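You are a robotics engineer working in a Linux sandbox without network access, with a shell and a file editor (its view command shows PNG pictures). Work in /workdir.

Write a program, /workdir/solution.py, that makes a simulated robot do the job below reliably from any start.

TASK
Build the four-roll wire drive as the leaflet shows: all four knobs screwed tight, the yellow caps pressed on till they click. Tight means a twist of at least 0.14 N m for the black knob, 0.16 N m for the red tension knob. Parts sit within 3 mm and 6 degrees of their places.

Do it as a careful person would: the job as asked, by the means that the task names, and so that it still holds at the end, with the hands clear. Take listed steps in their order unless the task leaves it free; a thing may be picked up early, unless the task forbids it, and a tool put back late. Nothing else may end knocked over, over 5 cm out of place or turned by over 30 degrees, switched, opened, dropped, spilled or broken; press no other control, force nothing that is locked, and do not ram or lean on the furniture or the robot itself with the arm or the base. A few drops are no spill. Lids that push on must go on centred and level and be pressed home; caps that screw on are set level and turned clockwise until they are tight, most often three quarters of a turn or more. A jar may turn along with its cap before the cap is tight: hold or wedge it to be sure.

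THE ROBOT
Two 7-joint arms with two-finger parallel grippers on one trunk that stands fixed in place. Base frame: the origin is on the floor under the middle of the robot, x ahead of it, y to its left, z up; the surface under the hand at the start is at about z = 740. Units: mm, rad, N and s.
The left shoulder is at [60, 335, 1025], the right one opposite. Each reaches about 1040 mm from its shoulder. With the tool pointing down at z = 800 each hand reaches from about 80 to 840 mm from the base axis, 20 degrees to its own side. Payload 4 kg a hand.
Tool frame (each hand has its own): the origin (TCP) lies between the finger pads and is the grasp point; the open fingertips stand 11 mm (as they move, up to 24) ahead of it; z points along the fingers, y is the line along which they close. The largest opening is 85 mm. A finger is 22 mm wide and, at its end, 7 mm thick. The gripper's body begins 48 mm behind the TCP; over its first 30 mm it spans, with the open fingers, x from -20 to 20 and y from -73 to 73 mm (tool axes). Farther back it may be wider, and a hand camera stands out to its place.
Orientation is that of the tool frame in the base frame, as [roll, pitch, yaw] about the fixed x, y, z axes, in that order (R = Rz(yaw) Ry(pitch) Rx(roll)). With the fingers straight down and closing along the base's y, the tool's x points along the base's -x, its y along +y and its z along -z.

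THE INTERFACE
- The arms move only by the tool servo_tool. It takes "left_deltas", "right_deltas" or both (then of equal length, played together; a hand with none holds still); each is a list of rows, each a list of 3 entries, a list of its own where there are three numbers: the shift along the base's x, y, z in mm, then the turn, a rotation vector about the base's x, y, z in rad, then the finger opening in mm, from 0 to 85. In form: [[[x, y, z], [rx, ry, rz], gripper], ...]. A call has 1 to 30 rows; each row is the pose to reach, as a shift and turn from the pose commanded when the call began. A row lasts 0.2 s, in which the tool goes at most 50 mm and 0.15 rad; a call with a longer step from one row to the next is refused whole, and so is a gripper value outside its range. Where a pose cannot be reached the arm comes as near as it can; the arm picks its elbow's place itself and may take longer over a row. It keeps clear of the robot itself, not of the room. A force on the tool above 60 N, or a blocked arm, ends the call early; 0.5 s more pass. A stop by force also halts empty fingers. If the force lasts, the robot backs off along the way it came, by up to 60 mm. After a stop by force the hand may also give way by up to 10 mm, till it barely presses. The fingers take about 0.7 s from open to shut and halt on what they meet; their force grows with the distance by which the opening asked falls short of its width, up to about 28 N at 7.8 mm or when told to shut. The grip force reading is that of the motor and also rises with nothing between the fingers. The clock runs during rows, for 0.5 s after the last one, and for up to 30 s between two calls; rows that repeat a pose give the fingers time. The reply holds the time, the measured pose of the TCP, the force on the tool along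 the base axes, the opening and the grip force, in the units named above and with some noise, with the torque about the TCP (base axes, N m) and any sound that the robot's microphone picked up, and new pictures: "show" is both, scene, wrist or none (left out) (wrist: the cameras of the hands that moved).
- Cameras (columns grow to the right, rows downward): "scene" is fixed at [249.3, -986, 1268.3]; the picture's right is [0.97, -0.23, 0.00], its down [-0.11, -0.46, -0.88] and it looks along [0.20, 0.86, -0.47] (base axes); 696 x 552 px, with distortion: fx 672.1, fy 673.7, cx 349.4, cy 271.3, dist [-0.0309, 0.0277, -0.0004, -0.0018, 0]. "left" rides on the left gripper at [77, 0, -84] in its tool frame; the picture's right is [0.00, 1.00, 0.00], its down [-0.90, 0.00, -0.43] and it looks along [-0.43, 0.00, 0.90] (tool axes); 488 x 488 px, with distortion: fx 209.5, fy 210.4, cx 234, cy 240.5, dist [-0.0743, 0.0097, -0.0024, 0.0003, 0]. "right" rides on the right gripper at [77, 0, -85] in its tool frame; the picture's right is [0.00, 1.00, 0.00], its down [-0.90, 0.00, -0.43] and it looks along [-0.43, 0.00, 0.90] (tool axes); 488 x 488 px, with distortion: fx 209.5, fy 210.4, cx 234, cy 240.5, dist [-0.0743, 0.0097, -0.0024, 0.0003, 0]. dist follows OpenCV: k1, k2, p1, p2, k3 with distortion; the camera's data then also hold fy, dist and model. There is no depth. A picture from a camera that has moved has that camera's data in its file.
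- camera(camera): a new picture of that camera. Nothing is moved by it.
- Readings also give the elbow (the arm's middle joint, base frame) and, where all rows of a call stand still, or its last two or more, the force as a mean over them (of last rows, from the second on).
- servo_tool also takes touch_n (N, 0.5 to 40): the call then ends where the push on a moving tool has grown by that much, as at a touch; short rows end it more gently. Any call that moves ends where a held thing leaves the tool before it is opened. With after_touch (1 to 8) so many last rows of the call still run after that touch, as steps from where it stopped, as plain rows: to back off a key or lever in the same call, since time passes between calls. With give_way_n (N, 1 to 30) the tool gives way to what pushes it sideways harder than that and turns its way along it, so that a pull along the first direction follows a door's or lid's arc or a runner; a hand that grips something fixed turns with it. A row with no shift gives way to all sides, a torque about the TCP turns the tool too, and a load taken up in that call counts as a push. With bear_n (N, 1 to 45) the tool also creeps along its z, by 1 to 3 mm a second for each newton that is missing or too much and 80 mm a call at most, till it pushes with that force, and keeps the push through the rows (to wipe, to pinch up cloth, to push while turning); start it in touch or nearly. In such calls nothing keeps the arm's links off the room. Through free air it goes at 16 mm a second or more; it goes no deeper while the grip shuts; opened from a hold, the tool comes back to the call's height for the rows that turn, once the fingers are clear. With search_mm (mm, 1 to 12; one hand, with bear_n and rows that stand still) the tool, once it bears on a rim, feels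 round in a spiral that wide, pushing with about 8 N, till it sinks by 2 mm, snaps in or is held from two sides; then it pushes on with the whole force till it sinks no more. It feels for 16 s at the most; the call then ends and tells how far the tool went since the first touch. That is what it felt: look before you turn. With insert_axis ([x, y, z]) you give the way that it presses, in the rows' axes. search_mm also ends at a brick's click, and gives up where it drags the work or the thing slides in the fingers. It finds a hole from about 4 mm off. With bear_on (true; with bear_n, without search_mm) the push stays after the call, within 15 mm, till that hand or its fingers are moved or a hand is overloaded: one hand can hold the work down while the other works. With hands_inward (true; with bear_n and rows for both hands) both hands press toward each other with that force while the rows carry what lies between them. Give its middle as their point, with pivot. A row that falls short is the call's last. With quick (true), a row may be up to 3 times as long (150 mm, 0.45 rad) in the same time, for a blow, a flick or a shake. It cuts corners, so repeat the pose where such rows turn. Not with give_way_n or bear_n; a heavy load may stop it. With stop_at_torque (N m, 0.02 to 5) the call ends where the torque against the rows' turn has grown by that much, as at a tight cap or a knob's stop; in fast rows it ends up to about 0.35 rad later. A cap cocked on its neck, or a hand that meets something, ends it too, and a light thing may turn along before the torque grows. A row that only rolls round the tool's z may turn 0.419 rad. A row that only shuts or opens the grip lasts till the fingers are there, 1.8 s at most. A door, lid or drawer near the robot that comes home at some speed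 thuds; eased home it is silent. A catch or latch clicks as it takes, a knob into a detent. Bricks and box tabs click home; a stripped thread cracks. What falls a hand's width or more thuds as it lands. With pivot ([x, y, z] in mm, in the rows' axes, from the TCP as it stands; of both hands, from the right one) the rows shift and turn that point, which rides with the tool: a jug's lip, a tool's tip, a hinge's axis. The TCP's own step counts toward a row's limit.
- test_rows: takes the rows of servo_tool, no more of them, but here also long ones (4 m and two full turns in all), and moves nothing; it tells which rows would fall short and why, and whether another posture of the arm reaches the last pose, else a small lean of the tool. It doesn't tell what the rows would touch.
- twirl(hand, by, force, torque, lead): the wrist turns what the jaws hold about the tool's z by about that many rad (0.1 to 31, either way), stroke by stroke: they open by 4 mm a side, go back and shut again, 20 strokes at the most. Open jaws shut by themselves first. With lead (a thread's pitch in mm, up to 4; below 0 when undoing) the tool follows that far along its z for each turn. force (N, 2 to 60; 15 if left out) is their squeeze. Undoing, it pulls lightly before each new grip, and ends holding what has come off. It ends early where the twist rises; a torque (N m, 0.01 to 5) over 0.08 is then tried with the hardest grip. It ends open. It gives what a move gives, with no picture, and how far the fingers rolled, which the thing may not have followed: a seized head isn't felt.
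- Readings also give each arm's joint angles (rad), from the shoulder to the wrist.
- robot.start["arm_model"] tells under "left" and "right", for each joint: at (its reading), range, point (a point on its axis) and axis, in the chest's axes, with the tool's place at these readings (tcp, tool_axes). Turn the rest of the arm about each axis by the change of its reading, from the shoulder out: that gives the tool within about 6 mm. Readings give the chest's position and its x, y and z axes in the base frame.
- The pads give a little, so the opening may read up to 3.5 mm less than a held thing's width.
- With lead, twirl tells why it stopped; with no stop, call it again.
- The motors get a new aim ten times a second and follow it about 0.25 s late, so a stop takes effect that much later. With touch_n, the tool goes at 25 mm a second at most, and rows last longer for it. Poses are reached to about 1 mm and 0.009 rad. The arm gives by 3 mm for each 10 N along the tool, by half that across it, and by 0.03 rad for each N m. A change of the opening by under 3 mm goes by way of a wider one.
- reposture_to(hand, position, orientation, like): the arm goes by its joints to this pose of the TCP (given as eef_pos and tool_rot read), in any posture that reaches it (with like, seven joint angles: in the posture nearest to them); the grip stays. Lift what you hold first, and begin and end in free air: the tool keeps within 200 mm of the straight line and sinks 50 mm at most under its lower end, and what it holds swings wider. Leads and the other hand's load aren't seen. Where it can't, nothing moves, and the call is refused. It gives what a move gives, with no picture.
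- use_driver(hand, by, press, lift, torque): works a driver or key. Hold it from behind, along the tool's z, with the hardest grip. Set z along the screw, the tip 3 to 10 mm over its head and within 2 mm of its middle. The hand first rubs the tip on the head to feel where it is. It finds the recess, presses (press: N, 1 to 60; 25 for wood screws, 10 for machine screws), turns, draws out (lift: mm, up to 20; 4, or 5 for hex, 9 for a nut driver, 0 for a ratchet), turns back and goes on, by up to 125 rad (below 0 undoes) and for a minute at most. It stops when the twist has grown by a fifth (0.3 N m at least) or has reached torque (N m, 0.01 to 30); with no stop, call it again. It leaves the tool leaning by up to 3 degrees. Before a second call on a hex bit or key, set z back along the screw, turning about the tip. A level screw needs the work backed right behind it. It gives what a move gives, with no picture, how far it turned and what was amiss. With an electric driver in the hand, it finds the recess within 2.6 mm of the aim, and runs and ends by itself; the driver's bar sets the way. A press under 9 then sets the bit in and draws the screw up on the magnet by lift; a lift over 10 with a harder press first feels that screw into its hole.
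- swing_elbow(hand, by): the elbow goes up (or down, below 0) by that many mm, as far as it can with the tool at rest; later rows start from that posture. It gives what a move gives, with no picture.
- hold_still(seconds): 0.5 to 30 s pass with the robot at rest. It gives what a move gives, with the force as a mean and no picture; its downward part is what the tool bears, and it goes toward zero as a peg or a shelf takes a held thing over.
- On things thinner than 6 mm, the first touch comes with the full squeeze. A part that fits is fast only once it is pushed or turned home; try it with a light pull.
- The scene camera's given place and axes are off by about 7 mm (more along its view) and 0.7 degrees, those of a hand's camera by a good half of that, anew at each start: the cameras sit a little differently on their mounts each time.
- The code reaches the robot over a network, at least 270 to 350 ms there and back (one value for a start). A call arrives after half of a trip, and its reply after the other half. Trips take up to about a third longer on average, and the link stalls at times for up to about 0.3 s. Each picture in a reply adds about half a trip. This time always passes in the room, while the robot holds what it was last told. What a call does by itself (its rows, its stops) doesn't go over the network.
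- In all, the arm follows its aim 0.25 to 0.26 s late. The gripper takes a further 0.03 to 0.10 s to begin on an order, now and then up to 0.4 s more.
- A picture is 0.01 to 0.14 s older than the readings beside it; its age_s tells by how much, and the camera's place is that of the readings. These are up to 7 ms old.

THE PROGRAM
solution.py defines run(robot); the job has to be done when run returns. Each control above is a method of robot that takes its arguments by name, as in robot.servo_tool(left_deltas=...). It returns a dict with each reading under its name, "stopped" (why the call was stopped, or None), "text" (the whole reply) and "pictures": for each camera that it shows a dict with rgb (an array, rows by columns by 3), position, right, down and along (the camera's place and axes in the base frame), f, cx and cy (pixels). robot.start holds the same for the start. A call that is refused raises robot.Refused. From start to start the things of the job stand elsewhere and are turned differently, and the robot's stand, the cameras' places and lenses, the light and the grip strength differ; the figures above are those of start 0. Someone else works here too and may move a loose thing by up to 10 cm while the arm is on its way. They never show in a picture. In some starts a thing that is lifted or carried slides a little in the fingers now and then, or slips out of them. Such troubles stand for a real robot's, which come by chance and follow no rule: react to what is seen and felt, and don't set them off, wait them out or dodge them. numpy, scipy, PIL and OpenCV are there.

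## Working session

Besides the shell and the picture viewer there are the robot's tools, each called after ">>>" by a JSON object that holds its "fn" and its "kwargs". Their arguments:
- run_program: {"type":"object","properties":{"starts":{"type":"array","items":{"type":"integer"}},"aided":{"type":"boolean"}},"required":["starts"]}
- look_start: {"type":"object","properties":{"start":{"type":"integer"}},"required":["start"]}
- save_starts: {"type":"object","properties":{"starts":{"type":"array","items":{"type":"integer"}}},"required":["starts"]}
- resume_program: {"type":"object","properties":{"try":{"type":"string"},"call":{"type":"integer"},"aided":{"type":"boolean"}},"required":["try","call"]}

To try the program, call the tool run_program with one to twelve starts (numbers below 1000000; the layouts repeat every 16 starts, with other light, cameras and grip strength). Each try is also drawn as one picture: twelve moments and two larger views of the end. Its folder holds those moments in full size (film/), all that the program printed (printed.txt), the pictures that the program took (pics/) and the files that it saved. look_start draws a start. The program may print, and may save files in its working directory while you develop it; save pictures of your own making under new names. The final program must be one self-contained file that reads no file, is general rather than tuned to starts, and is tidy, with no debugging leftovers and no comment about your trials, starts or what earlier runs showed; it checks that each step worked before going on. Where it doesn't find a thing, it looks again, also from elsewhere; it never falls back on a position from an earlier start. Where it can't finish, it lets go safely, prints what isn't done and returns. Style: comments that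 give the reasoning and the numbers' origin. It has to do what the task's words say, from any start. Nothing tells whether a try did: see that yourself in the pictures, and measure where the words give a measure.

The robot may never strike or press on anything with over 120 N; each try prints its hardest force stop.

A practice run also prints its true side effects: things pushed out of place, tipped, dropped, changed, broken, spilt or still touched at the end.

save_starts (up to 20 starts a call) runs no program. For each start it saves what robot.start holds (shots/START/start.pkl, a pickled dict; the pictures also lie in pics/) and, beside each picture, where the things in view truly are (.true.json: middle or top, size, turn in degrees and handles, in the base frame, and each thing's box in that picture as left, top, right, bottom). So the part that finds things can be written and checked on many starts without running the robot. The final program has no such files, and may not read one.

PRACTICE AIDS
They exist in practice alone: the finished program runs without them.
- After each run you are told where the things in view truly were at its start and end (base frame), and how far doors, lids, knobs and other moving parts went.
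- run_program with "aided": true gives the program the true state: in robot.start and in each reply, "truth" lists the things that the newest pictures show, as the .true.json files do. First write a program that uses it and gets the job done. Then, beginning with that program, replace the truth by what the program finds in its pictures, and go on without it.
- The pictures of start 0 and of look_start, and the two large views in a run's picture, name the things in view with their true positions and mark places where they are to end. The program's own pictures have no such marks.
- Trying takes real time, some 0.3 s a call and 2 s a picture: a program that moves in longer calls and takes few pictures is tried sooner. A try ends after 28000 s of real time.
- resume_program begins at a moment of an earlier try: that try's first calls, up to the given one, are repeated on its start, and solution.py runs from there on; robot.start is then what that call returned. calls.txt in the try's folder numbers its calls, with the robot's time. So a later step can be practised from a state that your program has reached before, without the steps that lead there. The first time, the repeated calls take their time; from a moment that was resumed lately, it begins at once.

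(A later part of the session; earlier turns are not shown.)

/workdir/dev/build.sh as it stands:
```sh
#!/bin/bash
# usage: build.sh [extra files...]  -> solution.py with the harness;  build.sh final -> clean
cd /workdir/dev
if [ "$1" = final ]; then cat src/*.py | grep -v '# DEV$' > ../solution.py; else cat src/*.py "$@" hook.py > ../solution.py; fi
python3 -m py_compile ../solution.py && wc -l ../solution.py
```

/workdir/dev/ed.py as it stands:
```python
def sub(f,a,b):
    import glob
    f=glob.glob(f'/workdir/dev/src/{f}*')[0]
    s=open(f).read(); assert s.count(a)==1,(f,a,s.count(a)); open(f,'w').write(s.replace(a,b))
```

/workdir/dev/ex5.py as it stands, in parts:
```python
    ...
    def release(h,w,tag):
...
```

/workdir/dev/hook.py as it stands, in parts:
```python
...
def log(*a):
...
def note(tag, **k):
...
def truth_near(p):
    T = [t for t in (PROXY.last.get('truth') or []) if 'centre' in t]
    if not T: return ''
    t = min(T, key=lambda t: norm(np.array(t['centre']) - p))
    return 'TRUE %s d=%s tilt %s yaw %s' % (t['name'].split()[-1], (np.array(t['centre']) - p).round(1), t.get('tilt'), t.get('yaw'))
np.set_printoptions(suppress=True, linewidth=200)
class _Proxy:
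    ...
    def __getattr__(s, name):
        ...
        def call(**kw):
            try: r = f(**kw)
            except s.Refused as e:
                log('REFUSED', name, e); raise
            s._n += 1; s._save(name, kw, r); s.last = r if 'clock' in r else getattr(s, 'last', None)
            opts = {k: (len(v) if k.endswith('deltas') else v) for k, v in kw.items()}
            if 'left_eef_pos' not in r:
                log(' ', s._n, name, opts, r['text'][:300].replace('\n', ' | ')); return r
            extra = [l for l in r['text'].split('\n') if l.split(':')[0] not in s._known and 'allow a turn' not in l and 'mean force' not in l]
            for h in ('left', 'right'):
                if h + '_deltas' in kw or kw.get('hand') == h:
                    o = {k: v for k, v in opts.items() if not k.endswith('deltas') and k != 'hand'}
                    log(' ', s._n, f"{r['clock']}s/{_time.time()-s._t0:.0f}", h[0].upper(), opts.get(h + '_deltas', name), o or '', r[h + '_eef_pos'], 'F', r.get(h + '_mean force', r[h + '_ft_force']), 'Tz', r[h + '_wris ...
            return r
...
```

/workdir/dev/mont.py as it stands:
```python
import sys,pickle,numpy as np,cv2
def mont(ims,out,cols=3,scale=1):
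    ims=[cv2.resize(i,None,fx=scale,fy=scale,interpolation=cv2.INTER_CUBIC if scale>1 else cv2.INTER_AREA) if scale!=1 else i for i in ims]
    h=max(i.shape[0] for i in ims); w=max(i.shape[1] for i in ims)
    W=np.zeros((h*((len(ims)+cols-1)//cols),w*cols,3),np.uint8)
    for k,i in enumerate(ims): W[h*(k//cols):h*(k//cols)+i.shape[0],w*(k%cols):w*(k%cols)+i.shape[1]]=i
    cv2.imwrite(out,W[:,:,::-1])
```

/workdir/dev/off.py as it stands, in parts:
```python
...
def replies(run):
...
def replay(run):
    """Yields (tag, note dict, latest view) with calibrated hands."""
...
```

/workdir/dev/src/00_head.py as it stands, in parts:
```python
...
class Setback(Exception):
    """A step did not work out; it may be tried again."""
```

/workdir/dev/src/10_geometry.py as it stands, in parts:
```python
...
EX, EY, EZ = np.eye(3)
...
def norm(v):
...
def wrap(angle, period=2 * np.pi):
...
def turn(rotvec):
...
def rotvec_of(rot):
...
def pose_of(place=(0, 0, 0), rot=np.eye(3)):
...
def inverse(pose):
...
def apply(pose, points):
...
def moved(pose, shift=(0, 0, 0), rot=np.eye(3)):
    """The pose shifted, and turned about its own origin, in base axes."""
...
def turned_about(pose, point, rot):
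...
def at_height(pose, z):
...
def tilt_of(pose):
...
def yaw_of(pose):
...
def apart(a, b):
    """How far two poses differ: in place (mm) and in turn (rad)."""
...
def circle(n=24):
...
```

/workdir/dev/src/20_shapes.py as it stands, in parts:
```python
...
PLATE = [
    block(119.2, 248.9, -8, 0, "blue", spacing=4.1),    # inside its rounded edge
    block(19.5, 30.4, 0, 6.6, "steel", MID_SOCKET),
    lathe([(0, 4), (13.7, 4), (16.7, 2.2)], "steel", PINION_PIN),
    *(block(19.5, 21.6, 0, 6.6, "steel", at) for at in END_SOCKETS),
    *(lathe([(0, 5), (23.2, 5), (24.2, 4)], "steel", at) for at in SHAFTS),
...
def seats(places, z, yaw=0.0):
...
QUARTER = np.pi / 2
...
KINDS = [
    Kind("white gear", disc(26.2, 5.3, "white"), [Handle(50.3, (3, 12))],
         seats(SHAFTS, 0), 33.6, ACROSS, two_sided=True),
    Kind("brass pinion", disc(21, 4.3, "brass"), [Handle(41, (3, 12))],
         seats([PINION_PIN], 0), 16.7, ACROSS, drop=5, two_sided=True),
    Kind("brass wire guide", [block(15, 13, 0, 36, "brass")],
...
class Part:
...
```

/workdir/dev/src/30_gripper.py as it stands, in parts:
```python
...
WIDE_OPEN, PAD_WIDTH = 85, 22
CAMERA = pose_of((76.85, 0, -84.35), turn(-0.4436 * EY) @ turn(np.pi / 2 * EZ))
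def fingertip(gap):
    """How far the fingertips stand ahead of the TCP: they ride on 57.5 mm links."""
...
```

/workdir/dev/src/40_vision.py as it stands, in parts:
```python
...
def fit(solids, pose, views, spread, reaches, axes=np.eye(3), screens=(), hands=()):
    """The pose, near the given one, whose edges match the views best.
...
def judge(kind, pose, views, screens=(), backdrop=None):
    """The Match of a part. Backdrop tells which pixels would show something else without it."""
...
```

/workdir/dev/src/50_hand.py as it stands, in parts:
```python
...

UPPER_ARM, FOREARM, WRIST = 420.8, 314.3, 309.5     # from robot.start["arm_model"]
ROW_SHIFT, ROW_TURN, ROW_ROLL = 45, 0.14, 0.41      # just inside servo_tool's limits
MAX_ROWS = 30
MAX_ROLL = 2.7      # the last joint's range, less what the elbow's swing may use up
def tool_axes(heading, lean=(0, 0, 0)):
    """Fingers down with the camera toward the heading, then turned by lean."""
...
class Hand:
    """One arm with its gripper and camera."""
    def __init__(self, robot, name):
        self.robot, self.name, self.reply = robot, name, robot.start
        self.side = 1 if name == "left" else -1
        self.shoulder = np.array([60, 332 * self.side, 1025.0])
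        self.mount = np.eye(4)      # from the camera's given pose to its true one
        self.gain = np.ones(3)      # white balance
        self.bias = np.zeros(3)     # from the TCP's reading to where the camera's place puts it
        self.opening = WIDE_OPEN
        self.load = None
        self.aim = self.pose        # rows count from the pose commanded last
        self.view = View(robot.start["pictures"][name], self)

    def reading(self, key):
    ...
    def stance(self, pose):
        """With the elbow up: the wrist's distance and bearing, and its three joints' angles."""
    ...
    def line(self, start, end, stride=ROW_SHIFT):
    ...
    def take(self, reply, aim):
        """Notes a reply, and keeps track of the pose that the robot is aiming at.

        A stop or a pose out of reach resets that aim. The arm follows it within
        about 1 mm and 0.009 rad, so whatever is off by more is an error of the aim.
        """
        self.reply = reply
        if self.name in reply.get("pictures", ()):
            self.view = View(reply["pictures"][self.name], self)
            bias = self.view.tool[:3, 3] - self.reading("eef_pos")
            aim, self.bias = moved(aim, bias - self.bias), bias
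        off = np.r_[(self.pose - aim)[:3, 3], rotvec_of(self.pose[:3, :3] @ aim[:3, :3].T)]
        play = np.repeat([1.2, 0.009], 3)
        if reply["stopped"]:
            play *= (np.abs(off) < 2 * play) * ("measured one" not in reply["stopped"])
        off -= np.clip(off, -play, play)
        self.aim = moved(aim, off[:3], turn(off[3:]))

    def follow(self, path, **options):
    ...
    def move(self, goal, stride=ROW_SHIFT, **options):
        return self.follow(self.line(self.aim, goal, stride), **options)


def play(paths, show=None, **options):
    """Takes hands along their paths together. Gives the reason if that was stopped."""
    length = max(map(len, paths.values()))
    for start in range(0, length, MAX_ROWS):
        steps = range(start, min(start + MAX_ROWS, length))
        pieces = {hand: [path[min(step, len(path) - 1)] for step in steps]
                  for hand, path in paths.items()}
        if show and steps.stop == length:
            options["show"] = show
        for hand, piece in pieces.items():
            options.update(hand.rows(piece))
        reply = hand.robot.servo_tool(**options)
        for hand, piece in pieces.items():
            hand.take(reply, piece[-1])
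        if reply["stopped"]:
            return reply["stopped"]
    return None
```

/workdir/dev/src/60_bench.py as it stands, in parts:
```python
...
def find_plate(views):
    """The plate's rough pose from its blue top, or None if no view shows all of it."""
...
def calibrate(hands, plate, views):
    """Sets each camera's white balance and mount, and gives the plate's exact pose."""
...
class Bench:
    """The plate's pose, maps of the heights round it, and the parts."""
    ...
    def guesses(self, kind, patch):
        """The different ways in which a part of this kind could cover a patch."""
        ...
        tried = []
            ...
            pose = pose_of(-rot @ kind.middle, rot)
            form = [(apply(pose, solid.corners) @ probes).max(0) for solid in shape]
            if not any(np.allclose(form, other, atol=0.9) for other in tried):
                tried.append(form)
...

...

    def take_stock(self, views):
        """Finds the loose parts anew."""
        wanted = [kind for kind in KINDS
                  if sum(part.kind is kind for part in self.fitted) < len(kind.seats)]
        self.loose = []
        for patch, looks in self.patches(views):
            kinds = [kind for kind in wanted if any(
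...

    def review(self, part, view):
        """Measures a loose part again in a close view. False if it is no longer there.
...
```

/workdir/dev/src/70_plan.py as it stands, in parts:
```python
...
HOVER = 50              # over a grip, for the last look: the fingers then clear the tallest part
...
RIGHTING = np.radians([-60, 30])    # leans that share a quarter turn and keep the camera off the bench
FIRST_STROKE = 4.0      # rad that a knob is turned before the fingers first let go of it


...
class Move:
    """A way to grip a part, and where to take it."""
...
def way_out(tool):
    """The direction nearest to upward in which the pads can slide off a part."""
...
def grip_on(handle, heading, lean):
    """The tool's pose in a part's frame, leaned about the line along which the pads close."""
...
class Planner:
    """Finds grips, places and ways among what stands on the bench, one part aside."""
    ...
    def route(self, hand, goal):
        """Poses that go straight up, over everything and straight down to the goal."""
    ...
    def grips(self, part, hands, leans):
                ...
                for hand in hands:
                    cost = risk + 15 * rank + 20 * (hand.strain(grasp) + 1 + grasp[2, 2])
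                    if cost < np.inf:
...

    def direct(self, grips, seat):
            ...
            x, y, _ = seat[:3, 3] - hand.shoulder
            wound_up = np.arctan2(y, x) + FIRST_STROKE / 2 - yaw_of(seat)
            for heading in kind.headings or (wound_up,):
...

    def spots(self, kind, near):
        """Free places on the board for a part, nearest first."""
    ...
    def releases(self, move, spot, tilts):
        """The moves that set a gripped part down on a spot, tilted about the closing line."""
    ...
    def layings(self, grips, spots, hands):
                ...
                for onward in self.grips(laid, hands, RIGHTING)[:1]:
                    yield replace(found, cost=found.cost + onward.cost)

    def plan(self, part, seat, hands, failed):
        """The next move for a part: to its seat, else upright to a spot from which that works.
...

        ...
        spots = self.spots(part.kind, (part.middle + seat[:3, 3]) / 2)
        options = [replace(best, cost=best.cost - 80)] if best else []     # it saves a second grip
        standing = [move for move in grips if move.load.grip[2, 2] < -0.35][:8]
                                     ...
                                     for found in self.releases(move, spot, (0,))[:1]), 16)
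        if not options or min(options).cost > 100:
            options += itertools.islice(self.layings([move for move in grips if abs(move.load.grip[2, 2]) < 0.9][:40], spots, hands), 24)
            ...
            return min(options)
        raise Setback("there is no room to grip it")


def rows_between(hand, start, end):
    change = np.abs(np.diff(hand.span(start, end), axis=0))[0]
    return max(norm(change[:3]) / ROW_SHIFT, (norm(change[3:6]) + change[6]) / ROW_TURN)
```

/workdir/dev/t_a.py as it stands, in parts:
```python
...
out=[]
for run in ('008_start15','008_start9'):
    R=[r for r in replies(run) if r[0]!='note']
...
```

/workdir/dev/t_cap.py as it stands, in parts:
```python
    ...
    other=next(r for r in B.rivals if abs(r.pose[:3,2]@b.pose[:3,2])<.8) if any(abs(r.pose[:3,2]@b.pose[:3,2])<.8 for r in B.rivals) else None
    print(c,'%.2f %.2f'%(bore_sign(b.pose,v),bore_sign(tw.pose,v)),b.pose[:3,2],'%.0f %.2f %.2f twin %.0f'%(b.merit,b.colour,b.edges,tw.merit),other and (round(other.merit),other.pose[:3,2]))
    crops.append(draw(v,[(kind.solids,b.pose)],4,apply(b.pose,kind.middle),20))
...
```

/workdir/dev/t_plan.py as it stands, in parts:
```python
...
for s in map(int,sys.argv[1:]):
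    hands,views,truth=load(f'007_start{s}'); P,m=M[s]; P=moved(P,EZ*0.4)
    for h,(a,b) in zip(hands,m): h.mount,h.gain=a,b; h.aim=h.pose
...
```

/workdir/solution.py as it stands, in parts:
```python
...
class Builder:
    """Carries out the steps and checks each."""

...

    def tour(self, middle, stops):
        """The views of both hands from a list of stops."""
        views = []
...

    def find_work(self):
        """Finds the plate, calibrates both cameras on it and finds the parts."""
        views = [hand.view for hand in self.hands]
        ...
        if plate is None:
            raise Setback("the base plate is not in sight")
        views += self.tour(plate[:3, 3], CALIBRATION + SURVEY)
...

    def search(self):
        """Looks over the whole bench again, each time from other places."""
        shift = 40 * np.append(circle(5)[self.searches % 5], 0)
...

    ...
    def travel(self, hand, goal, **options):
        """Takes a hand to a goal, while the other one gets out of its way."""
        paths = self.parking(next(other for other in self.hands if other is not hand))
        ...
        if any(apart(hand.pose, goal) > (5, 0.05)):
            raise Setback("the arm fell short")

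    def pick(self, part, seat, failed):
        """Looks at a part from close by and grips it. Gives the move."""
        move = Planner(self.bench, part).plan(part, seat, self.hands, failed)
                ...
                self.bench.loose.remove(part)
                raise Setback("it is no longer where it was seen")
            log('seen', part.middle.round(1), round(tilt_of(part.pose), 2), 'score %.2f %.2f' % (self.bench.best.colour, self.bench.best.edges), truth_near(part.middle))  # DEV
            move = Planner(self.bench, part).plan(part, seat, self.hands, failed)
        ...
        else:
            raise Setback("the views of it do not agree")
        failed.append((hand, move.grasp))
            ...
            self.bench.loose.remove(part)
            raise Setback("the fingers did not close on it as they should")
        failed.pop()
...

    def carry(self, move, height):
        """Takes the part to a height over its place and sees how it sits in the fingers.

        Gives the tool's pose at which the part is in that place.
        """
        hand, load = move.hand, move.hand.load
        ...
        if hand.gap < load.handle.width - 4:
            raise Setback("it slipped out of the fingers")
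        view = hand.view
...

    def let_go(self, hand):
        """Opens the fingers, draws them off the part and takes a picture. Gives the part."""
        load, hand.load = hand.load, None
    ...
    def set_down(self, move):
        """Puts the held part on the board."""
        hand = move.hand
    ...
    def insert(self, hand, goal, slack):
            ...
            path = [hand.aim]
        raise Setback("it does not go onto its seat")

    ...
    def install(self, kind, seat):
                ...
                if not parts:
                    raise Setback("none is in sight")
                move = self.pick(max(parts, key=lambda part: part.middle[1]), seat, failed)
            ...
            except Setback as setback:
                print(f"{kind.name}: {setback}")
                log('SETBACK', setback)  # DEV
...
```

```bash
cd /workdir/dev; python3 - <<'E'
from off import *
R=replies('008_start15')
for h in ('left','right'): print([(round(j['at'],2),j['range']) for j in R[0][2]['arm_model'][h]['joints']] if 'joints' in R[0][2]['arm_model'][h] else R[0][2]['arm_model'][h])
E
grep -h -B2 "'bear_n': 6" ../runs/008_*/log.txt | grep -v '^--\|^left' | sed "s/\[ */[/g; s/  */ /g; s/, / /g; s/\[\"stopped.*//" | cut -c1-150; grep -h -A1 -B2 "'bear_n': 15" ../runs/008_*/log.txt | sed "s/\[ */[/g; s/  */ /g; s/, / /g; s/\[\"stopped.*//" | cut -c1-170; grep -h snap ../runs/008_*/log.txt | sed "s/\[ */[/g; s/  */ /g; s/, / /g" | cut -c1-170
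```

```text
{'at': [0.04538, 0.56357, -0.61488, 1.28072, 0.31835, 1.39347, 2.49966], 'range': [[-3.05433, 3.05433], [-2.19911, 2.19911], [-3.05433, 3.05433], [0.03491, 2.53073], [-3.05433, 3.05433], [-2.04204, 2.04204], [-3.05433, 3.05433]], 'point': [[60.0, 330.0, -128.4], [60.2, 335.4, 0.0], [172.8, 336.6, 177.8], [281.8, 326.5, 357.6], [442.8, 198.6, 322.8], [526.2, 136.1, 304.1], [526.1, 135.9, 136.7]], 'axis': [[0.0, 0.0, -1.0], [0.0453, 0.999, 0.0], [0.5337, -0.0242, 0.8453], [0.5241, 0.7939, -0.3082], [0.7885, -0.5891, -0.1765], [0.5985, 0.8011, -0.0001], [-0.0001, -0.0001, -1.0]], 'slides': [False, False, False, False, False, False, False], 'tcp': [526.1, 135.9, -5.4], 'tool_axes': [[-1.0, -0.0004, 0.0001], [-0.0004, 1.0, -0.0001], [-0.0001, -0.0001, -1.0]]}
{'at': [-0.73932, 0.55484, -1.40569, 1.48772, 0.54681, 1.55422, 2.49408], 'range': [[-3.05433, 3.05433], [-2.19911, 2.19911], [-3.05433, 3.05433], [0.03491, 2.53073], [-3.05433, 3.05433], [-2.04204, 2.04204], [-3.05433, 3.05433]], 'point': [[60.0, -330.0, -128.4], [56.4, -334.0, 0.0], [134.0, -413.4, 178.8], [212.6, -483.7, 361.0], [375.6, -353.6, 361.0], [460.0, -289.6, 359.3], [460.0, -289.4, 191.9]], 'axis': [[0.0, 0.0, 1.0], [0.6738, 0.7389, 0.0], [-0.3893, 0.355, -0.85], [-0.5088, 0.6864, 0.5196], [-0.7975, -0.6031, 0.0157], [-0.6032, 0.7976, -0.0003], [-0.0009, -0.0002, 1.0]], 'slides': [False, False, False, False, False, False, False], 'tcp': [460.2, -289.4, 49.8], 'tool_axes': [[-1.0, 0.0, -0.0009], [0.0, 1.0, 0.0002], [0.0009, 0.0002, -1.0]]}
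 404 1177.8s/2167 L 7 {'touch_n': 7} [574.7 -14.3 865.6] F [-1.7 -1.3 1.2] Tz -0.02 g 27.1 23.8 j [0.6 1.1 -0.5 1.3 -1.7] 
 405 1185.0s/2210 L 30 {'bear_n': 6} [574.3 -15.0 864.6] F [-4.2 -2.0 5.0] Tz 0.02 g 27.1 23.8 j [-0.4 1.0 0.3 1.2 1.8] 
 412 1205.8s/2244 R 7 {'touch_n': 7} [574.1 -104.4 865.5] F [-1.6 1.6 2.4] Tz -0.02 g 27.3 23.7 j [-0.9 1.3 0.7 1.2 1.5] 
 413 1213.0s/2281 R 30 {'bear_n': 6} [574.5 -105.9 864.5] F [-1.3 -0.2 4.3] Tz 0.01 g 27.3 23.7 j [0.1 1.3 -0.1 1.0 -1.9] 
 419 1231.7s/2315 L 8 {'touch_n': 7} [615.7 45.6 871.1] F [-1.7 -1.7 2.5] Tz 0.01 g 22.4 24.2 j [0.7 1.0 -0.5 1.3 -1.7] 
 420 1238.9s/2342 L 30 {'bear_n': 6} [614.7 43.3 870.3] F [-2.8 -0.9 6.6] Tz 0.02 g 22.4 23.8 j [-0.3 1.0 0.2 1.2 1.9] 
 428 1261.8s/2377 R 8 {'touch_n': 7} [615.1 -163.6 873.1] F [1.9 2.0 -0.7] Tz -0.02 g 22.4 24.3 j [-1.0 1.2 0.8 1.3 1.5] 
 429 1268.9s/2410 R 30 {'bear_n': 6} [615.3 -164.4 872.5] F [-1.9 0.5 3.7] Tz 0.01 g 22.4 23.5 j [0.0 1.3 -0.0 1.1 -2.0] 
 111 375.3s/730 L 7 {'touch_n': 7} [524.5 -65.2 864.2] F [-0.6 0.4 2.5] Tz -0.01 g 27.3 22.1 j [0.1 1.1 -0.1 1.2 -1.9] 
 112 382.5s/771 L 30 {'bear_n': 6} [524.9 -64.7 863.3] F [-0.7 0.1 5.1] Tz 0.0 g 27.3 21.9 j [-0.8 1.1 0.6 1.3 1.6] 
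 119 403.6s/809 R 7 {'touch_n': 7} [523.8 -154.5 864.4] F [0.0 -0.8 -0.6] Tz 0.02 g 26.8 21.4 j [-0.4 1.6 0.3 0.9 1.8] 
 120 410.7s/850 R 30 {'bear_n': 6} [524.4 -155.7 863.4] F [-1.6 -1.2 5.3] Tz 0.01 g 26.8 21.6 j [0.7 1.6 -0.5 1.0 -1.6] 
 138 465.6s/966 L 7 {'touch_n': 7} [565.2 -5.9 871.0] F [0.6 -0.6 0.0] Tz 0.0 g 22.4 21.6 j [0.2 1.1 -0.2 1.2 -1.9] 
 139 472.8s/1005 L 30 {'bear_n': 6} [565.3 -5.7 870.1] F [-2.0 1.0 6.3] Tz 0.02 g 22.4 21.3 j [-0.7 1.1 0.6 1.2 1.7] 
 147 511.7s/1143 R 3 {'bear_n': 9 'search_mm': 5} [564.0 -213.3 870.4] F [0.36 -0.8 7.51] Tz -0.03 g 22.3 21.3 j [-0.6 1.5 0.5 1.0 1.6] ['the right to
 148 518.8s/1183 R 30 {'bear_n': 6} [564.8 -215.1 869.8] F [-1.4 -0.6 5.3] Tz 0.03 g 22.3 21.8 j [0.5 1.5 -0.3 1.0 -1.8] 
 132 490.2s/983 L 7 {'touch_n': 7} [574.7 85.1 865.1] F [-1.0 0.6 3.0] Tz -0.01 g 26.1 40.1 j [0.2 1.3 -0.2 1.1 -1.9] 
 133 497.3s/1030 L 30 {'bear_n': 6} [574.6 85.2 864.6] F [-2.6 -1.7 5.6] Tz 0.03 g 26.1 39.6 j [-0.7 1.3 0.6 1.2 1.6] 
 154 564.4s/1172 R 4 {'touch_n': 7} [575.7 -4.9 864.1] F [-3.1 -1.6 7.9] Tz 0.01 g 27.3 39.5 j [-0.8 1.1 0.7 1.3 1.6] 
 155 571.6s/1215 R 30 {'bear_n': 6} [575.3 -5.1 862.4] F [-3.6 -2.0 6.4] Tz 0.05 g 27.3 39.4 j [0.1 1.1 -0.1 1.2 -1.9] 
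 161 591.1s/1253 L 8 {'touch_n': 7} [615.5 143.2 871.7] F [-0.7 1.1 2.9] Tz 0.03 g 22.9 39.9 j [0.5 1.2 -0.4 1.2 -1.7] 
 162 598.2s/1300 L 30 {'bear_n': 6} [616.7 145.3 871.1] F [-1.2 0.2 5.4] Tz 0.02 g 22.9 39.5 j [-0.5 1.2 0.4 1.2 1.7] 
 169 619.4s/1340 R 7 {'touch_n': 7} [616.6 -64.1 872.9] F [-2.0 -1.1 1.8] Tz 0.0 g 22.4 39.9 j [-0.8 1.0 0.7 1.3 1.6] 
 170 626.5s/1385 R 30 {'bear_n': 6} [616.0 -63.0 872.2] F [-4.5 -2.3 6.5] Tz 0.02 g 22.4 40.1 j [0.1 1.1 -0.1 1.2 -1.9] 
 91 331.5s/695 L 7 {'touch_n': 7} [524.1 33.9 863.7] F [-0.3 2.8 4.5] Tz -0.01 g 26.5 32.2 j [-0.1 1.4 0.1 1.0 -2.1] 
 92 338.7s/735 L 30 {'bear_n': 6} [525.7 36.0 863.2] F [-1.6 2.4 5.2] Tz 0.0 g 26.5 32.1 j [-1.0 1.4 0.8 1.2 1.4] 
 99 362.0s/775 R 7 {'touch_n': 7} [524.7 -55.2 865.1] F [-0.7 0.1 0.0] Tz 0.03 g 26.8 32.0 j [-0.7 1.4 0.6 1.1 1.6] 
 100 369.2s/816 R 30 {'bear_n': 6} [524.5 -54.0 864.5] F [-1.9 0.2 7.2] Tz 0.0 g 26.8 31.4 j [0.3 1.4 -0.3 1.0 -1.8] 
 107 389.1s/858 L 4 {'touch_n': 7} [565.2 92.1 871.8] F [-0.8 1.8 0.5] Tz 0.01 g 22.9 32.0 j [0.4 1.3 -0.3 1.1 -1.8] 
 108 396.3s/901 L 30 {'bear_n': 6} [567.0 95.2 870.9] F [-2.3 2.5 5.3] Tz 0.0 g 22.9 31.6 j [-0.6 1.3 0.5 1.1 1.7] 
 115 417.2s/947 R 8 {'touch_n': 7} [565.8 -114.8 873.3] F [0.8 0.4 0.6] Tz 0.01 g 23.1 32.3 j [-0.9 1.4 0.7 1.2 1.5] 
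 116 424.3s/985 R 30 {'bear_n': 6} [564.8 -113.1 873.0] F [-1.1 -0.1 4.5] Tz 0.0 g 23.1 31.7 j [0.1 1.4 -0.1 1.0 -1.9] 
 101 386.3s/757 L 7 {'touch_n': 7} [615.7 84.3 859.5] F [0.9 1.1 3.3] Tz 0.03 g 15.7 39.5 j [-0.6 1.1 0.5 1.2 -0.7] 
left 0.3
 102 388.1s/768 L 5 {'bear_n': 15} [617.6 83.1 858.0] F [-1.47 0.98 11.68] Tz -0.02 g 15.7 39.7 j [-0.5 1.1 0.5 1.2 -0.7] 
 103 391.2s/780 L 6 {'show': 'wrist'} [615.0 84.3 889.5] F [-0.2 -0.8 0.4] Tz -0.01 g 23.0 0.0 j [-0.5 1.1 0.4 1.3 -0.7] 
 93 321.6s/628 L 7 {'touch_n': 7} [566.3 -64.4 854.1] F [0.1 -0.9 1.0] Tz -0.03 g 16.3 21.6 j [-0.5 0.9 0.5 1.3 -0.9] ['heard: snap'] 
 105 356.9s/694 R 7 {'touch_n': 7} [565.5 -154.7 854.7] F [0.9 -0.6 1.4] Tz -0.02 g 15.4 21.8 j [0.0 1.5 -0.0 1.0 -0.3] ['heard: snap'] 
 109 409.4s/821 R 7 {'touch_n': 7} [615.9 -2.6 856.5] F [-2.1 -0.7 3.7] Tz -0.02 g 15.8 39.9 j [-0.6 0.9 0.6 1.3 0.8] ['heard: snap'] 
 81 297.3s/635 L 7 {'touch_n': 7} [562.3 35.0 854.2] F [-0.2 0.3 2.4] Tz 0.06 g 16.0 31.4 j [-0.6 1.2 0.5 1.2 -0.9] ['heard: snap'] 
```

```bash
cd /workdir/dev; python3 - <<'E'
from ed import sub
sub('60','''            form = [(apply(pose, solid.corners) @ probes).max(0) for solid in shape]
''','''            form = np.hstack([(apply(pose, solid.corners) @ probes).max(0) for solid in shape]
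                             + [rot[:, 2] * (not kind.two_sided)])
''')
sub('60','''    def take_stock(self, views):
        """Finds the loose parts anew."""
        wanted = [kind for kind in KINDS
                  if sum(part.kind is kind for part in self.fitted) < len(kind.seats)]
        self.loose = []
''','''    def missing(self):
        """The kinds of which fewer parts are known than the kit has."""
        return [kind for kind in KINDS
                if sum(part.kind is kind for part in self.fitted + self.loose) < len(kind.seats)]

    def take_stock(self, views):
        """Finds the loose parts anew."""
        self.loose = []
        wanted = self.missing()
''')
s=open('src/60_bench.py').read().rstrip('\n')+'''

    def rise(self, part, views):
        """How far a part stands over the seat at its pose; inf if the views do not show it there."""
        kind = part.kind
        screens = [(solid, self.plate) for solid in PLATE[1:]]
        screens += [(solid, other.pose) for other in self.fitted if other is not part
                    for solid in other.kind.solids if solid.colour != "hole"]
        spread = (0.1, 0.1, 5, 0, 0, 0 if kind.period else 0.3)
        pose = fit(kind.solids, part.pose, views, spread, (5, 3, 2, 2), screens=screens)
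        self.best = judge(kind, pose, views, screens)  # DEV
        return (pose - part.pose)[2, 3] if judge(kind, pose, views, screens).good else np.inf


'''
open('src/60_bench.py','w').write(s)

sub('50','''        self.load = None
''','''        self.load = None
        self.clicked = False
''')
sub('50','''        self.reply = reply
        if self.name in''','''        self.reply = reply
        self.clicked |= "snap" in reply["text"]
        if self.name in''')
sub('50','''        return self.follow(self.line(self.aim, goal, stride), **options)
''','''        return self.follow(self.line(self.aim, goal, stride), **options)

    def lower(self, goal, push, stride=4):
        """Goes down to a goal, or till it pushes so hard (N). Gives the height that is left.

        A jolt can pass for a touch, so only a second touch at the same height counts.
        """
        left = (self.pose - goal)[2, 3]
        for _ in range(4):
            stopped = self.move(goal, stride, touch_n=push)
            before, left = left, (self.pose - goal)[2, 3]
            if not stopped or left < 2 or left > before - 1.5:
                break
        return left

    def holds(self):
        """Whether its load is still between the pads, which give by 3.5 mm at most."""
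        return self.load is not None and self.gap > self.load.handle.width - 4

    def measure_grip(self):
        """Updates the load's place in the fingers from the last picture. False if that fails.

        The pads fix it along the closing line. Its height is known from the grip,
        better than one picture can tell it, unless it has clearly slid since.
        """
        load, view = self.load, self.view
        kind, expected = load.part.kind, view.tool @ inverse(load.grip)
        spin = 0.01 if load.handle.headings else 0.3
        firm, slid = (judge(kind, fit(kind.solids, expected, [view], (2, 0.2, sink, 0.005, tip, spin),
                                      reaches, view.tool[:3, :3]), [view])
                      for sink, tip, reaches in ((0.3, 0.03, (5, 3, 2, 2)), (3, 0.1, (9, 7, 5, 3, 2, 2))))
        has_slid = any(apart(slid.pose, expected) > (2.5, 0.1)) and slid.edges > firm.edges + 0.08
        match = slid if has_slid else firm
        log('held', *[(np.r_[(view.tool[:3, :3].T @ (apply(m.pose, kind.middle) - apply(expected, kind.middle)))[::2], (view.tool[:3, :3].T @ rotvec_of(m.pose[:3, :3] @ expected[:3, :3].T))[1], m.edges]).round(2) for m in (firm, slid)], 'SLID' * int(has_slid), truth_near(apply(match.pose, kind.middle)))  # DEV
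        note('held', kind=KINDS.index(kind), grip=load.grip, handle=kind.handles.index(load.handle))  # DEV
        if match.edges > 0.3:
            load.grip = inverse(match.pose) @ view.tool
        return match.edges > 0.3
''')
sub('50','''        reply = hand.robot.servo_tool(**options)
''','''        try:
            reply = hand.robot.servo_tool(**options)
        except hand.robot.Refused as refusal:
            raise Setback(f"a move was refused: {refusal}") from refusal
''')
sub('50','''            return reply["stopped"]
    return None
''','''            return reply["stopped"]
    return None


def check(stopped):
    if stopped:
        raise Setback(stopped.split(";")[0])
''')
sub('70','''FIRST_STROKE = 4.0      # rad that a knob is turned before the fingers first let go of it
''','''WOUND_UP = 2.45         # the last joint's angle when a knob is set on, so that it can turn far
''')
sub('70','np.arctan2(y, x) + FIRST_STROKE / 2 - yaw_of(seat)','np.arctan2(y, x) + WOUND_UP - yaw_of(seat)')
sub('70','15 * rank','25 * rank')
sub('70','''                    yield replace(found, cost=found.cost + onward.cost)
''','''                    yield replace(found, cost=found.cost + onward.cost + REGRIP)
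''')
sub('70','''best.cost - 80)] if best else []     # it saves a second grip''','''best.cost - REGRIP)] if best else []''')
sub('70','''WOUND_UP = 2.45 ''','''REGRIP = 80             # the cost of setting a part down and gripping it again
WOUND_UP = 2.45 ''')
sub('70','''min(options).cost > 100:''','''min(options).cost > 200:''')
sub('70','''        raise Setback("there is no room to grip it")
''','''        raise Setback("there is no room to grip it")

    def put_aside(self, hand):
        """The move that sets a hand's load down nearby, upright if the grip allows."""
        move = Move(0, hand, hand.load, hand.aim, round(hand.gap) + 8)
        for spot in self.spots(hand.load.part.kind, hand.aim[:3, 3]):
            for found in self.releases(move, spot, np.arange(4) * QUARTER):
                return found
        raise Setback("there is no room to set it down")
''')
sub('../hook','''            s._n += 1;''','''            if r.get('clock', 0) > globals().get('LIMIT', 1500): raise TimeoutError('dev time limit')
            s._n += 1;''')
sub('../hook','''    t = min(T, key=lambda t: norm(np.array(t['centre']) - p))
''','''    t = min(T, key=lambda t: norm(np.array(t['centre']) - p))
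    if norm(np.array(t['centre']) - p) > 25: return ''
''')
E
cat > src/80_job.py <<'E'
# ------------------------------------------------------------------ the job

# Where the left camera looks from, counted from the plate's middle: place, heading and lean.
# The right one mirrors it. Slanted views from several sides fix the cameras' mounts.
CLOSE_UPS = [((-120, 190, 200), -2.6, (0, -0.35, 0)), ((0, 130, 190), -1.57, (-0.5, 0, 0))]
SURVEY = [((x, y, 260), 0, (0, 0, 0)) for x, y in ((-120, 150), (120, 150), (120, 380), (-120, 380))]
TURNED_SURVEY = [((x, y, 260), 1.2, (0, 0, 0)) for x, y in ((-150, 480), (90, 480), (90, 230), (-150, 230))]
PARKED = (260, 600, 1000)   # the left hand's place while the right one works
MAX_TRIES = 12              # for one part; turning it over and passing it across take up to three

PITCH = 1                   # of the knobs' M6 threads,
THREAD = 6                  # which take hold this far over the seat
FIRST_STROKE = 4.0          # rad, the most that one call can turn about an axis beside the TCP
FLAT = np.pi / 3            # from one side of the black knob to the next
MAX_STROKES = 14            # about nine are needed


class Builder:
    """Carries out the steps and checks each."""

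    def __init__(self, robot):
        self.hands = [Hand(robot, name) for name in ("left", "right")]
        self.bench = None
        self.shifts = itertools.cycle(40 * np.c_[circle(5), np.zeros(5)] + 30 * EX)

    def tour(self, middle, stops):
        """The views of both hands from a list of stops."""
        views = []
        for eye, heading, lean in stops:
            paths = {}
            for hand in self.hands:
                mirror = np.array([1, hand.side, 1])
                rot = tool_axes(hand.side * heading, hand.side * mirror * lean)
                goal = pose_of(middle + mirror * eye - rot @ CAMERA[:3, 3], rot)
                hand.opening = WIDE_OPEN
                path = Planner(self.bench).route(hand, goal) if self.bench else hand.line(hand.aim, goal)
                paths[hand] = path + [goal]
            check(play(paths, show="wrist"))
            views += [hand.view for hand in self.hands]
        return views

    def find_work(self):
        """Finds the plate, calibrates both cameras on it and finds the parts."""
        views = [hand.view for hand in self.hands]
        plate = find_plate(views)
        if plate is None:
            plate = find_plate(self.tour(np.array([450, 0, 900]), SURVEY))
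        if plate is None:
            raise Setback("the base plate is not in sight")
        views += self.tour(plate[:3, 3], CLOSE_UPS + SURVEY)
        self.bench = Bench(calibrate(self.hands, plate, views), views[2:])
        self.bench.take_stock(views[2:])
        note('bench', plate=self.bench.plate, cams=[(h.mount, h.gain) for h in self.hands], loose=[(KINDS.index(p.kind), p.pose) for p in self.bench.loose])  # DEV
        log('stock', len(self.bench.loose), [k.name for k in self.bench.missing()])  # DEV

    def search(self):
        """Looks over the whole bench again, each time from other places."""
        middle, views = self.bench.plate[:3, 3] + next(self.shifts), []
        for stops in (SURVEY, TURNED_SURVEY):
            views += self.tour(middle, stops)
            self.bench.take_stock(views)
            log('stock', len(self.bench.loose + self.bench.fitted), [k.name for k in self.bench.missing()])  # DEV
            if not self.bench.missing():
                break

    def parking(self, hand):
        goal = pose_of(np.multiply(PARKED, (1, hand.side, 1)), tool_axes(0))
        return {} if norm((goal - hand.aim)[:3, 3]) < 10 else {hand: Planner(self.bench).route(hand, goal)}

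    def travel(self, hand, goal, **options):
        """Takes a hand to a goal, while the other one gets out of its way."""
        paths = self.parking(next(other for other in self.hands if other is not hand))
        path = Planner(self.bench).route(hand, goal) + [goal]
        head_start = max((max(len(other) - len(path), 4) for other in paths.values()), default=0)
        check(play({**paths, hand: [hand.aim] * head_start + path}, **options))
        if any(apart(hand.pose, goal) > (3, 0.03)):
            check(hand.move(goal, **options))
        if any(apart(hand.pose, goal) > (5, 0.05)):
            raise Setback("the arm fell short")

    def pick(self, part, seat, failed):
        """Looks at a part from close by and grips it. Gives the move."""
        move = Planner(self.bench, part).plan(part, seat, self.hands, failed)
        for _ in range(4):
            hand = move.hand
            hand.opening = move.opening
            log('plan', hand.name, round(move.cost), move.direct, 'part', part.middle.round(1), round(tilt_of(part.pose), 2), 'to', move.release[:3, 3].round(), np.round(hand.stance(move.grasp), 2), np.round(hand.stance(move.release), 2))  # DEV
            failed.append((hand, move.grasp))       # until it has worked
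            self.travel(hand, move.hover, show="wrist")
            failed.pop()
            if not self.bench.review(part, hand.view):
                raise Setback("it is no longer where it was seen")
            log('seen', part.middle.round(1), round(tilt_of(part.pose), 2), 'score %.2f %.2f' % (self.bench.best.colour, self.bench.best.edges), truth_near(part.middle))  # DEV
            move = Planner(self.bench, part).plan(part, seat, self.hands, failed)
            if move.hand is hand and all(apart(move.hover, hand.aim) < (25, 0.6)):
                break
        else:
            raise Setback("the views of it do not agree")
        failed.append((hand, move.grasp))
        hand.opening = move.opening
        if any(apart(move.hover, hand.aim) > (3, 0.05)):
            check(hand.move(move.hover))
        if hand.lower(move.grasp, 12, stride=10) > 3:
            raise Setback("the fingers met something on their way down")
        hand.opening = 0
        check(hand.follow([hand.aim]))
        if abs(hand.gap - move.load.handle.width) > 3:
            raise Setback("the fingers did not close on it as they should")
        failed.pop()
        x, _, z = apply(inverse(move.grasp), hand.pose[:3, 3])      # the pads centre it along y
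        hand.load = replace(move.load, grip=move.load.grip @ pose_of((x, 0, z)))
        self.bench.loose.remove(part)
        return move

    def carry(self, move, height):
        """Takes the part to a height over its place and sees how it sits in the fingers.

        Gives the tool's pose at which the part is in that place.
        """
        hand, load = move.hand, move.hand.load
        target, grip = move.release @ inverse(move.load.grip), load.grip
        self.travel(hand, moved(target @ grip, EZ * height), show="wrist")
        if not hand.holds():
            raise Setback("it slipped out of the fingers")
        if not hand.measure_grip() and move.direct:
            raise Setback("it sits askew in the fingers")
        if not load.part.kind.period:       # a round part need not be turned back
            target = target @ pose_of(rot=turn(EZ * yaw_of(grip @ inverse(load.grip))))
        return target @ load.grip

    def let_go(self, hand):
        """Opens the fingers, draws them off the part and takes a picture."""
        hand.load, hand.opening = None, min(hand.gap + 8, WIDE_OPEN)
        away = moved(hand.aim, way_out(hand.aim) * 40)
        hand.follow([hand.aim] + hand.line(hand.aim, away, 25) + [away], show="wrist")

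    def set_down(self, move):
        """Puts the held part on the board."""
        hand, load = move.hand, move.hand.load
        hand.lower(self.carry(move, 20), 5)
        part = Part(load.part.kind, hand.pose @ inverse(load.grip))
        self.let_go(hand)
        if self.bench.review(part, hand.view):
            self.bench.loose.append(part)
        log('down', part.middle.round(1), round(tilt_of(part.pose), 2), truth_near(part.middle))  # DEV

    def insert(self, hand, goal, short):
        """Lowers the held part onto its pin or into its socket, to so far short of the goal."""
        entry = hand.load.part.kind.entry
        check(hand.move(at_height(goal, min(goal[2, 3] + entry + 4, hand.aim[2, 3]))))
        goal = moved(goal, EZ * short)
        for _ in range(3):
            # Aiming 1 mm deeper makes up for the arm's play.
            if hand.lower(at_height(hand.aim, goal[2, 3] - 1), 7) > 3.5 and hand.holds():
                hand.follow([hand.aim] * 3, bear_n=9, search_mm=5)      # it stands on a rim
            if not hand.holds():
                raise Setback("it slipped out of the fingers")
            left = (hand.pose - goal)[2, 3]
            log('left', left.round(1))  # DEV
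            if left < 2.5:
                return
        if short + left > entry - 4:    # else it is on its pin, and can be pressed home
            raise Setback("it does not go onto its seat")

    def assemble(self, move, seat):
        """Fits the held part on its seat."""
        hand, load = move.hand, move.hand.load
        kind = load.part.kind
        goal = self.carry(move, kind.entry + 10)
        hand.clicked = False
        self.insert(hand, goal, THREAD if kind.twist else kind.drop)
        if kind.clicks and not hand.clicked:
            hand.follow([hand.aim] * 5, bear_n=15)      # about the most that the pads pass on
        if kind.twist:
            axis = (hand.aim @ inverse(load.grip))[:3, 3]
            check(hand.follow([turned_about(hand.aim, axis, turn(-EZ * angle))
                               for angle in np.linspace(0, FIRST_STROKE, MAX_ROWS)], bear_n=6))
            hand.load = None
            self.screw(hand, kind, seat)
        yaw = 0 if kind.period else yaw_of(inverse(seat) @ hand.pose @ inverse(load.grip))
        part = Part(kind, seat @ pose_of(rot=turn(EZ * yaw)))
        self.let_go(hand)
        note('placed', kind=KINDS.index(kind), pose=part.pose)  # DEV
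        log('placed rise %.1f' % self.bench.rise(part, [hand.view]), '%.2f %.2f' % (self.bench.best.colour, self.bench.best.edges), truth_near(part.middle))  # DEV
        if abs(self.bench.rise(part, [hand.view])) > 2.5 or kind.clicks and not hand.clicked:
            self.press_home(hand, part)
        self.bench.fitted.append(part)

    def press_home(self, hand, part):
        """Presses on a part with the fingertips, and feels whether its top is where it belongs."""
        kind = part.kind
        top = kind.handles[0].band[1]
        hand.opening = 14 if kind.entry > top else 0        # astride a pin that comes through
        tip = apply(part.pose, (*kind.handles[-1].at, top + fingertip(hand.opening)))
        goal = pose_of(tip, tool_axes(yaw_of(hand.aim)))
        self.travel(hand, moved(goal, EZ * (kind.entry + 10)))
        left = hand.lower(moved(goal, -EZ * 10), 20) - 10   # the arm gives by 7 mm at that push
        log('PRESS', round(left, 1))  # DEV
        hand.move(moved(goal, EZ * HOVER), 25)
        if abs(left) > 2:
            raise Setback("it is not down on its seat")

    def screw(self, hand, kind, seat):
        """Turns a knob that is on its thread clockwise, stroke by stroke, until it is tight."""
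        handle = kind.handles[0]
        centre, height = (seat @ grip_on(handle, 0, 0))[:3, 3], THREAD - 1

        def rolling(angle, sink):
            shares = np.linspace(0, 1, int(np.ceil(abs(angle) / ROW_ROLL)) + 1)
            return [pose_of(centre + EZ * (height - share * sink), tool_axes(yaw_of(hand.aim) + share * angle))
                    for share in shares]

        for _ in range(MAX_STROKES):
            hand.opening = handle.width + 8
            back = (MAX_ROLL - hand.stance(hand.aim)[4]) // FLAT * FLAT     # onto two flats again
            check(hand.follow([hand.aim] + rolling(back, 0)))
            # A light grip, about 13 N, cannot harm the thread while a fast stroke comes to a stop.
            hand.opening = handle.width - 4.5
            angle = hand.stance(hand.aim)[4] + 2.5 * FLAT
            sink = min(height, PITCH * angle / (2 * np.pi))
            stopped = hand.follow(rolling(-angle, sink), stop_at_torque=0.1)
            height -= sink
            if stopped and self.tighten(hand, kind):
                return
        raise Setback("it does not get tight")

    def tighten(self, hand, kind):
        hand.opening = 0
        path = [moved(hand.aim, rot=turn(-EZ * 0.03 * row)) for row in range(12)]
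        return hand.follow(path, stop_at_torque=kind.twist + 0.1)

    def free_hands(self):
        """Brings both hands into free air, empty. What they hold is set down on the board."""
        for hand in self.hands:
            if hand.holds():
                self.set_down(Planner(self.bench).put_aside(hand))
            elif hand.load or hand.aim[2, 3] < self.bench.plate[2, 3] + 100:
                self.let_go(hand)

    def install(self, kind, seat):
        """Fits a part of this kind on a seat. After a setback it starts over from a new survey."""
        failed, upset = [], False
        for _ in range(MAX_TRIES):
            log('=====', kind.name, seat[:3, 3].round(1))  # DEV
            try:
                if upset or kind in self.bench.missing():
                    self.free_hands()
                    self.search()
                upset = False
                parts = [part for part in self.bench.loose if part.kind is kind]
                if not parts:
                    raise Setback("none is in sight")
                move = self.pick(max(parts, key=lambda part: part.middle[1]), seat, failed)
                if move.direct:
                    return self.assemble(move, seat)
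                self.set_down(move)
            except Setback as setback:
                print(f"{kind.name}: {setback}")
                log('SETBACK', setback)  # DEV
                upset = True
        raise Setback(f"the {kind.name} could not be fitted")


def run(robot):
    builder = Builder(robot)
    builder.find_work()
    for kind in KINDS:
        for seat in kind.seats:
            builder.install(kind, builder.bench.plate @ seat)
    views = builder.tour(builder.bench.plate[:3, 3], CLOSE_UPS[::-1])
    note('final')  # DEV
    log('final', [(round(builder.bench.rise(part, views), 1), round(builder.bench.best.colour, 2), round(builder.bench.best.edges, 2)) for part in builder.bench.fitted])  # DEV
E
cat > ex7.py <<'E'

LIMIT = 900
def _tighten(self, hand, kind):
    def tr():
        T = [t for t in PROXY.last.get('truth') or [] if t['name'] == kind.name and t['centre'][2] > 800]
        return [(t['centre'], t['yaw']) for t in T]
    log('light stop', tr())
    hand.opening = 0
    hand.follow([hand.aim]); y0 = yaw_of(hand.pose)
    for k in range(22):
        step = 0.02 if k < 14 else 0.06
        r = hand.robot.servo_tool(**{hand.name + '_deltas': [[[0, 0, 0], [0, 0, -step], 0]]}, **({'show': 'wrist'} if k % 4 == 1 else {}))
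        hand.take(r, moved(hand.aim, rot=turn(-EZ * step)))
        log('TQ', kind.name, round(wrap(y0 - yaw_of(hand.pose)), 3), hand.reading('wrist_torque'), hand.gap, tr(), 'crack' in r['text'])
    return True
Builder.tighten = _tighten
def run(robot):
    b = Builder(robot); b.find_work()
    lying = any(p.kind.clicks and tilt_of(p.pose) > 1 for p in b.bench.loose)
    for i in [0, 4, 5] + [6, 7] * lying + [8, 9]:
        b.install(KINDS[i], b.bench.plate @ KINDS[i].seats[0])
        if i in (0, 4, 7, 8):
            b.press_home(min(b.hands, key=lambda h: h.aim[2, 3]), b.bench.fitted[-1])
E
./build.sh ex7.py
sed -i 's/P=moved(P,EZ\*0.4)/P=moved(P,EZ*0.4)/' t_plan.py; (python3 t_plan.py 0 1 2 3 4 5 > o1.txt 2>&1 & python3 t_plan.py 6 7 8 9 10 11 > o2.txt 2>&1; wait); cat o1.txt o2.txt | sed 's/\[ */[/g; s/  */ /g' | grep -v '^ [a-z]' | cut -c1-170
```

```text
1666 ../solution.py
== 0 [485.03 -59.51 799.88]
l48 r52 r50 l48 l40 r29 l53 r54 l49 r46 r62 r41 r53 l51 r37 r51 l159 r71 r42 r36 r40 T 1.6
== 1 [535.48 -109.49 799.94]
l54 r46 l44 r33 r40 r39 r64 r70 r54 r52 r49 r55 r38 r68 r50 r38 r36 r39 T 0.7
== 2 [585.73 40.78 799.86]
l42 r46 l48 l35 r32 l36 l42 r55 r67 r44 l45 r49 l43 r48 l42 r50 l46 r45 T 0.6
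== 3 [534.58 -159.21 800.17]
l44 r45 l54 l32 r40 r40 l56 r62 l48 r53 r48 r56 r36 r44 r152 l68 r41 l45 r45 r45 r34 T 1.5
== 4 [584.45 39.67 800.05]
l47 r58 l71 l40 r24 r33 l45 r48 l43 r42 r90 r59 l46 r56 l207 l86 l62 l238 r69 r47 l48 r41 T 2.7
== 5 [435.09 -9. 800.16]
l58 l46 l47 l23 l38 l36 l51 r64 r61 r62 l56 r55 l47 l38 l39 r145 l64 r53 r45 l62 r36 T 1.5
== 6 [434.74 -9.29 800.11]
r46 r42 l58 r24 l45 l66 l63 l65 l47 r48 r46 r55 l46 r46 r78 r45 r37 l51 T 0.7
== 7 [435.34 39.71 800.03]
r53 r45 l53 l31 r29 l36 l72 l58 r80 r41 r62 r77 r42 r74 l45 r41 r45 l45 l37 l40 l35 T 1.4
== 8 [434.7 -159.99 800.02]
l45 r50 r76 r52 r33 l76 r46 r64 r54 r47 l82 l43 l50 r57 l58 l52 r50 r71 l51 r32 T 1.1
== 9 [534.54 -10.12 799.97]
l47 r49 l45 r29 r39 l27 l49 r60 l48 l47 l51 r45 r62 r36 l42 r49 l40 r38 T 0.7
== 10 [435.2 39.57 799.37]
r50 r45 r41 l25 l48 l40 l71 l52 r40 r54 l60 r47 l62 l41 r67 r43 l40 r31 T 0.7
== 11 [484.91 -109.29 799.97]
r71 r43 r63 r40 r38 r52 r37 r62 r67 l73 r71 l46 r45 l42 r49 l48 r145 r73 r46 l37 l30 r39 T 1.5
```

```bash
cd /workdir/dev; python3 - <<'E'
from ed import sub
sub('80','hand.follow(rolling(-angle, sink)','hand.follow([hand.aim] + rolling(-angle, sink)')
E
./build.sh ex7.py
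```

```text
1666 ../solution.py
```

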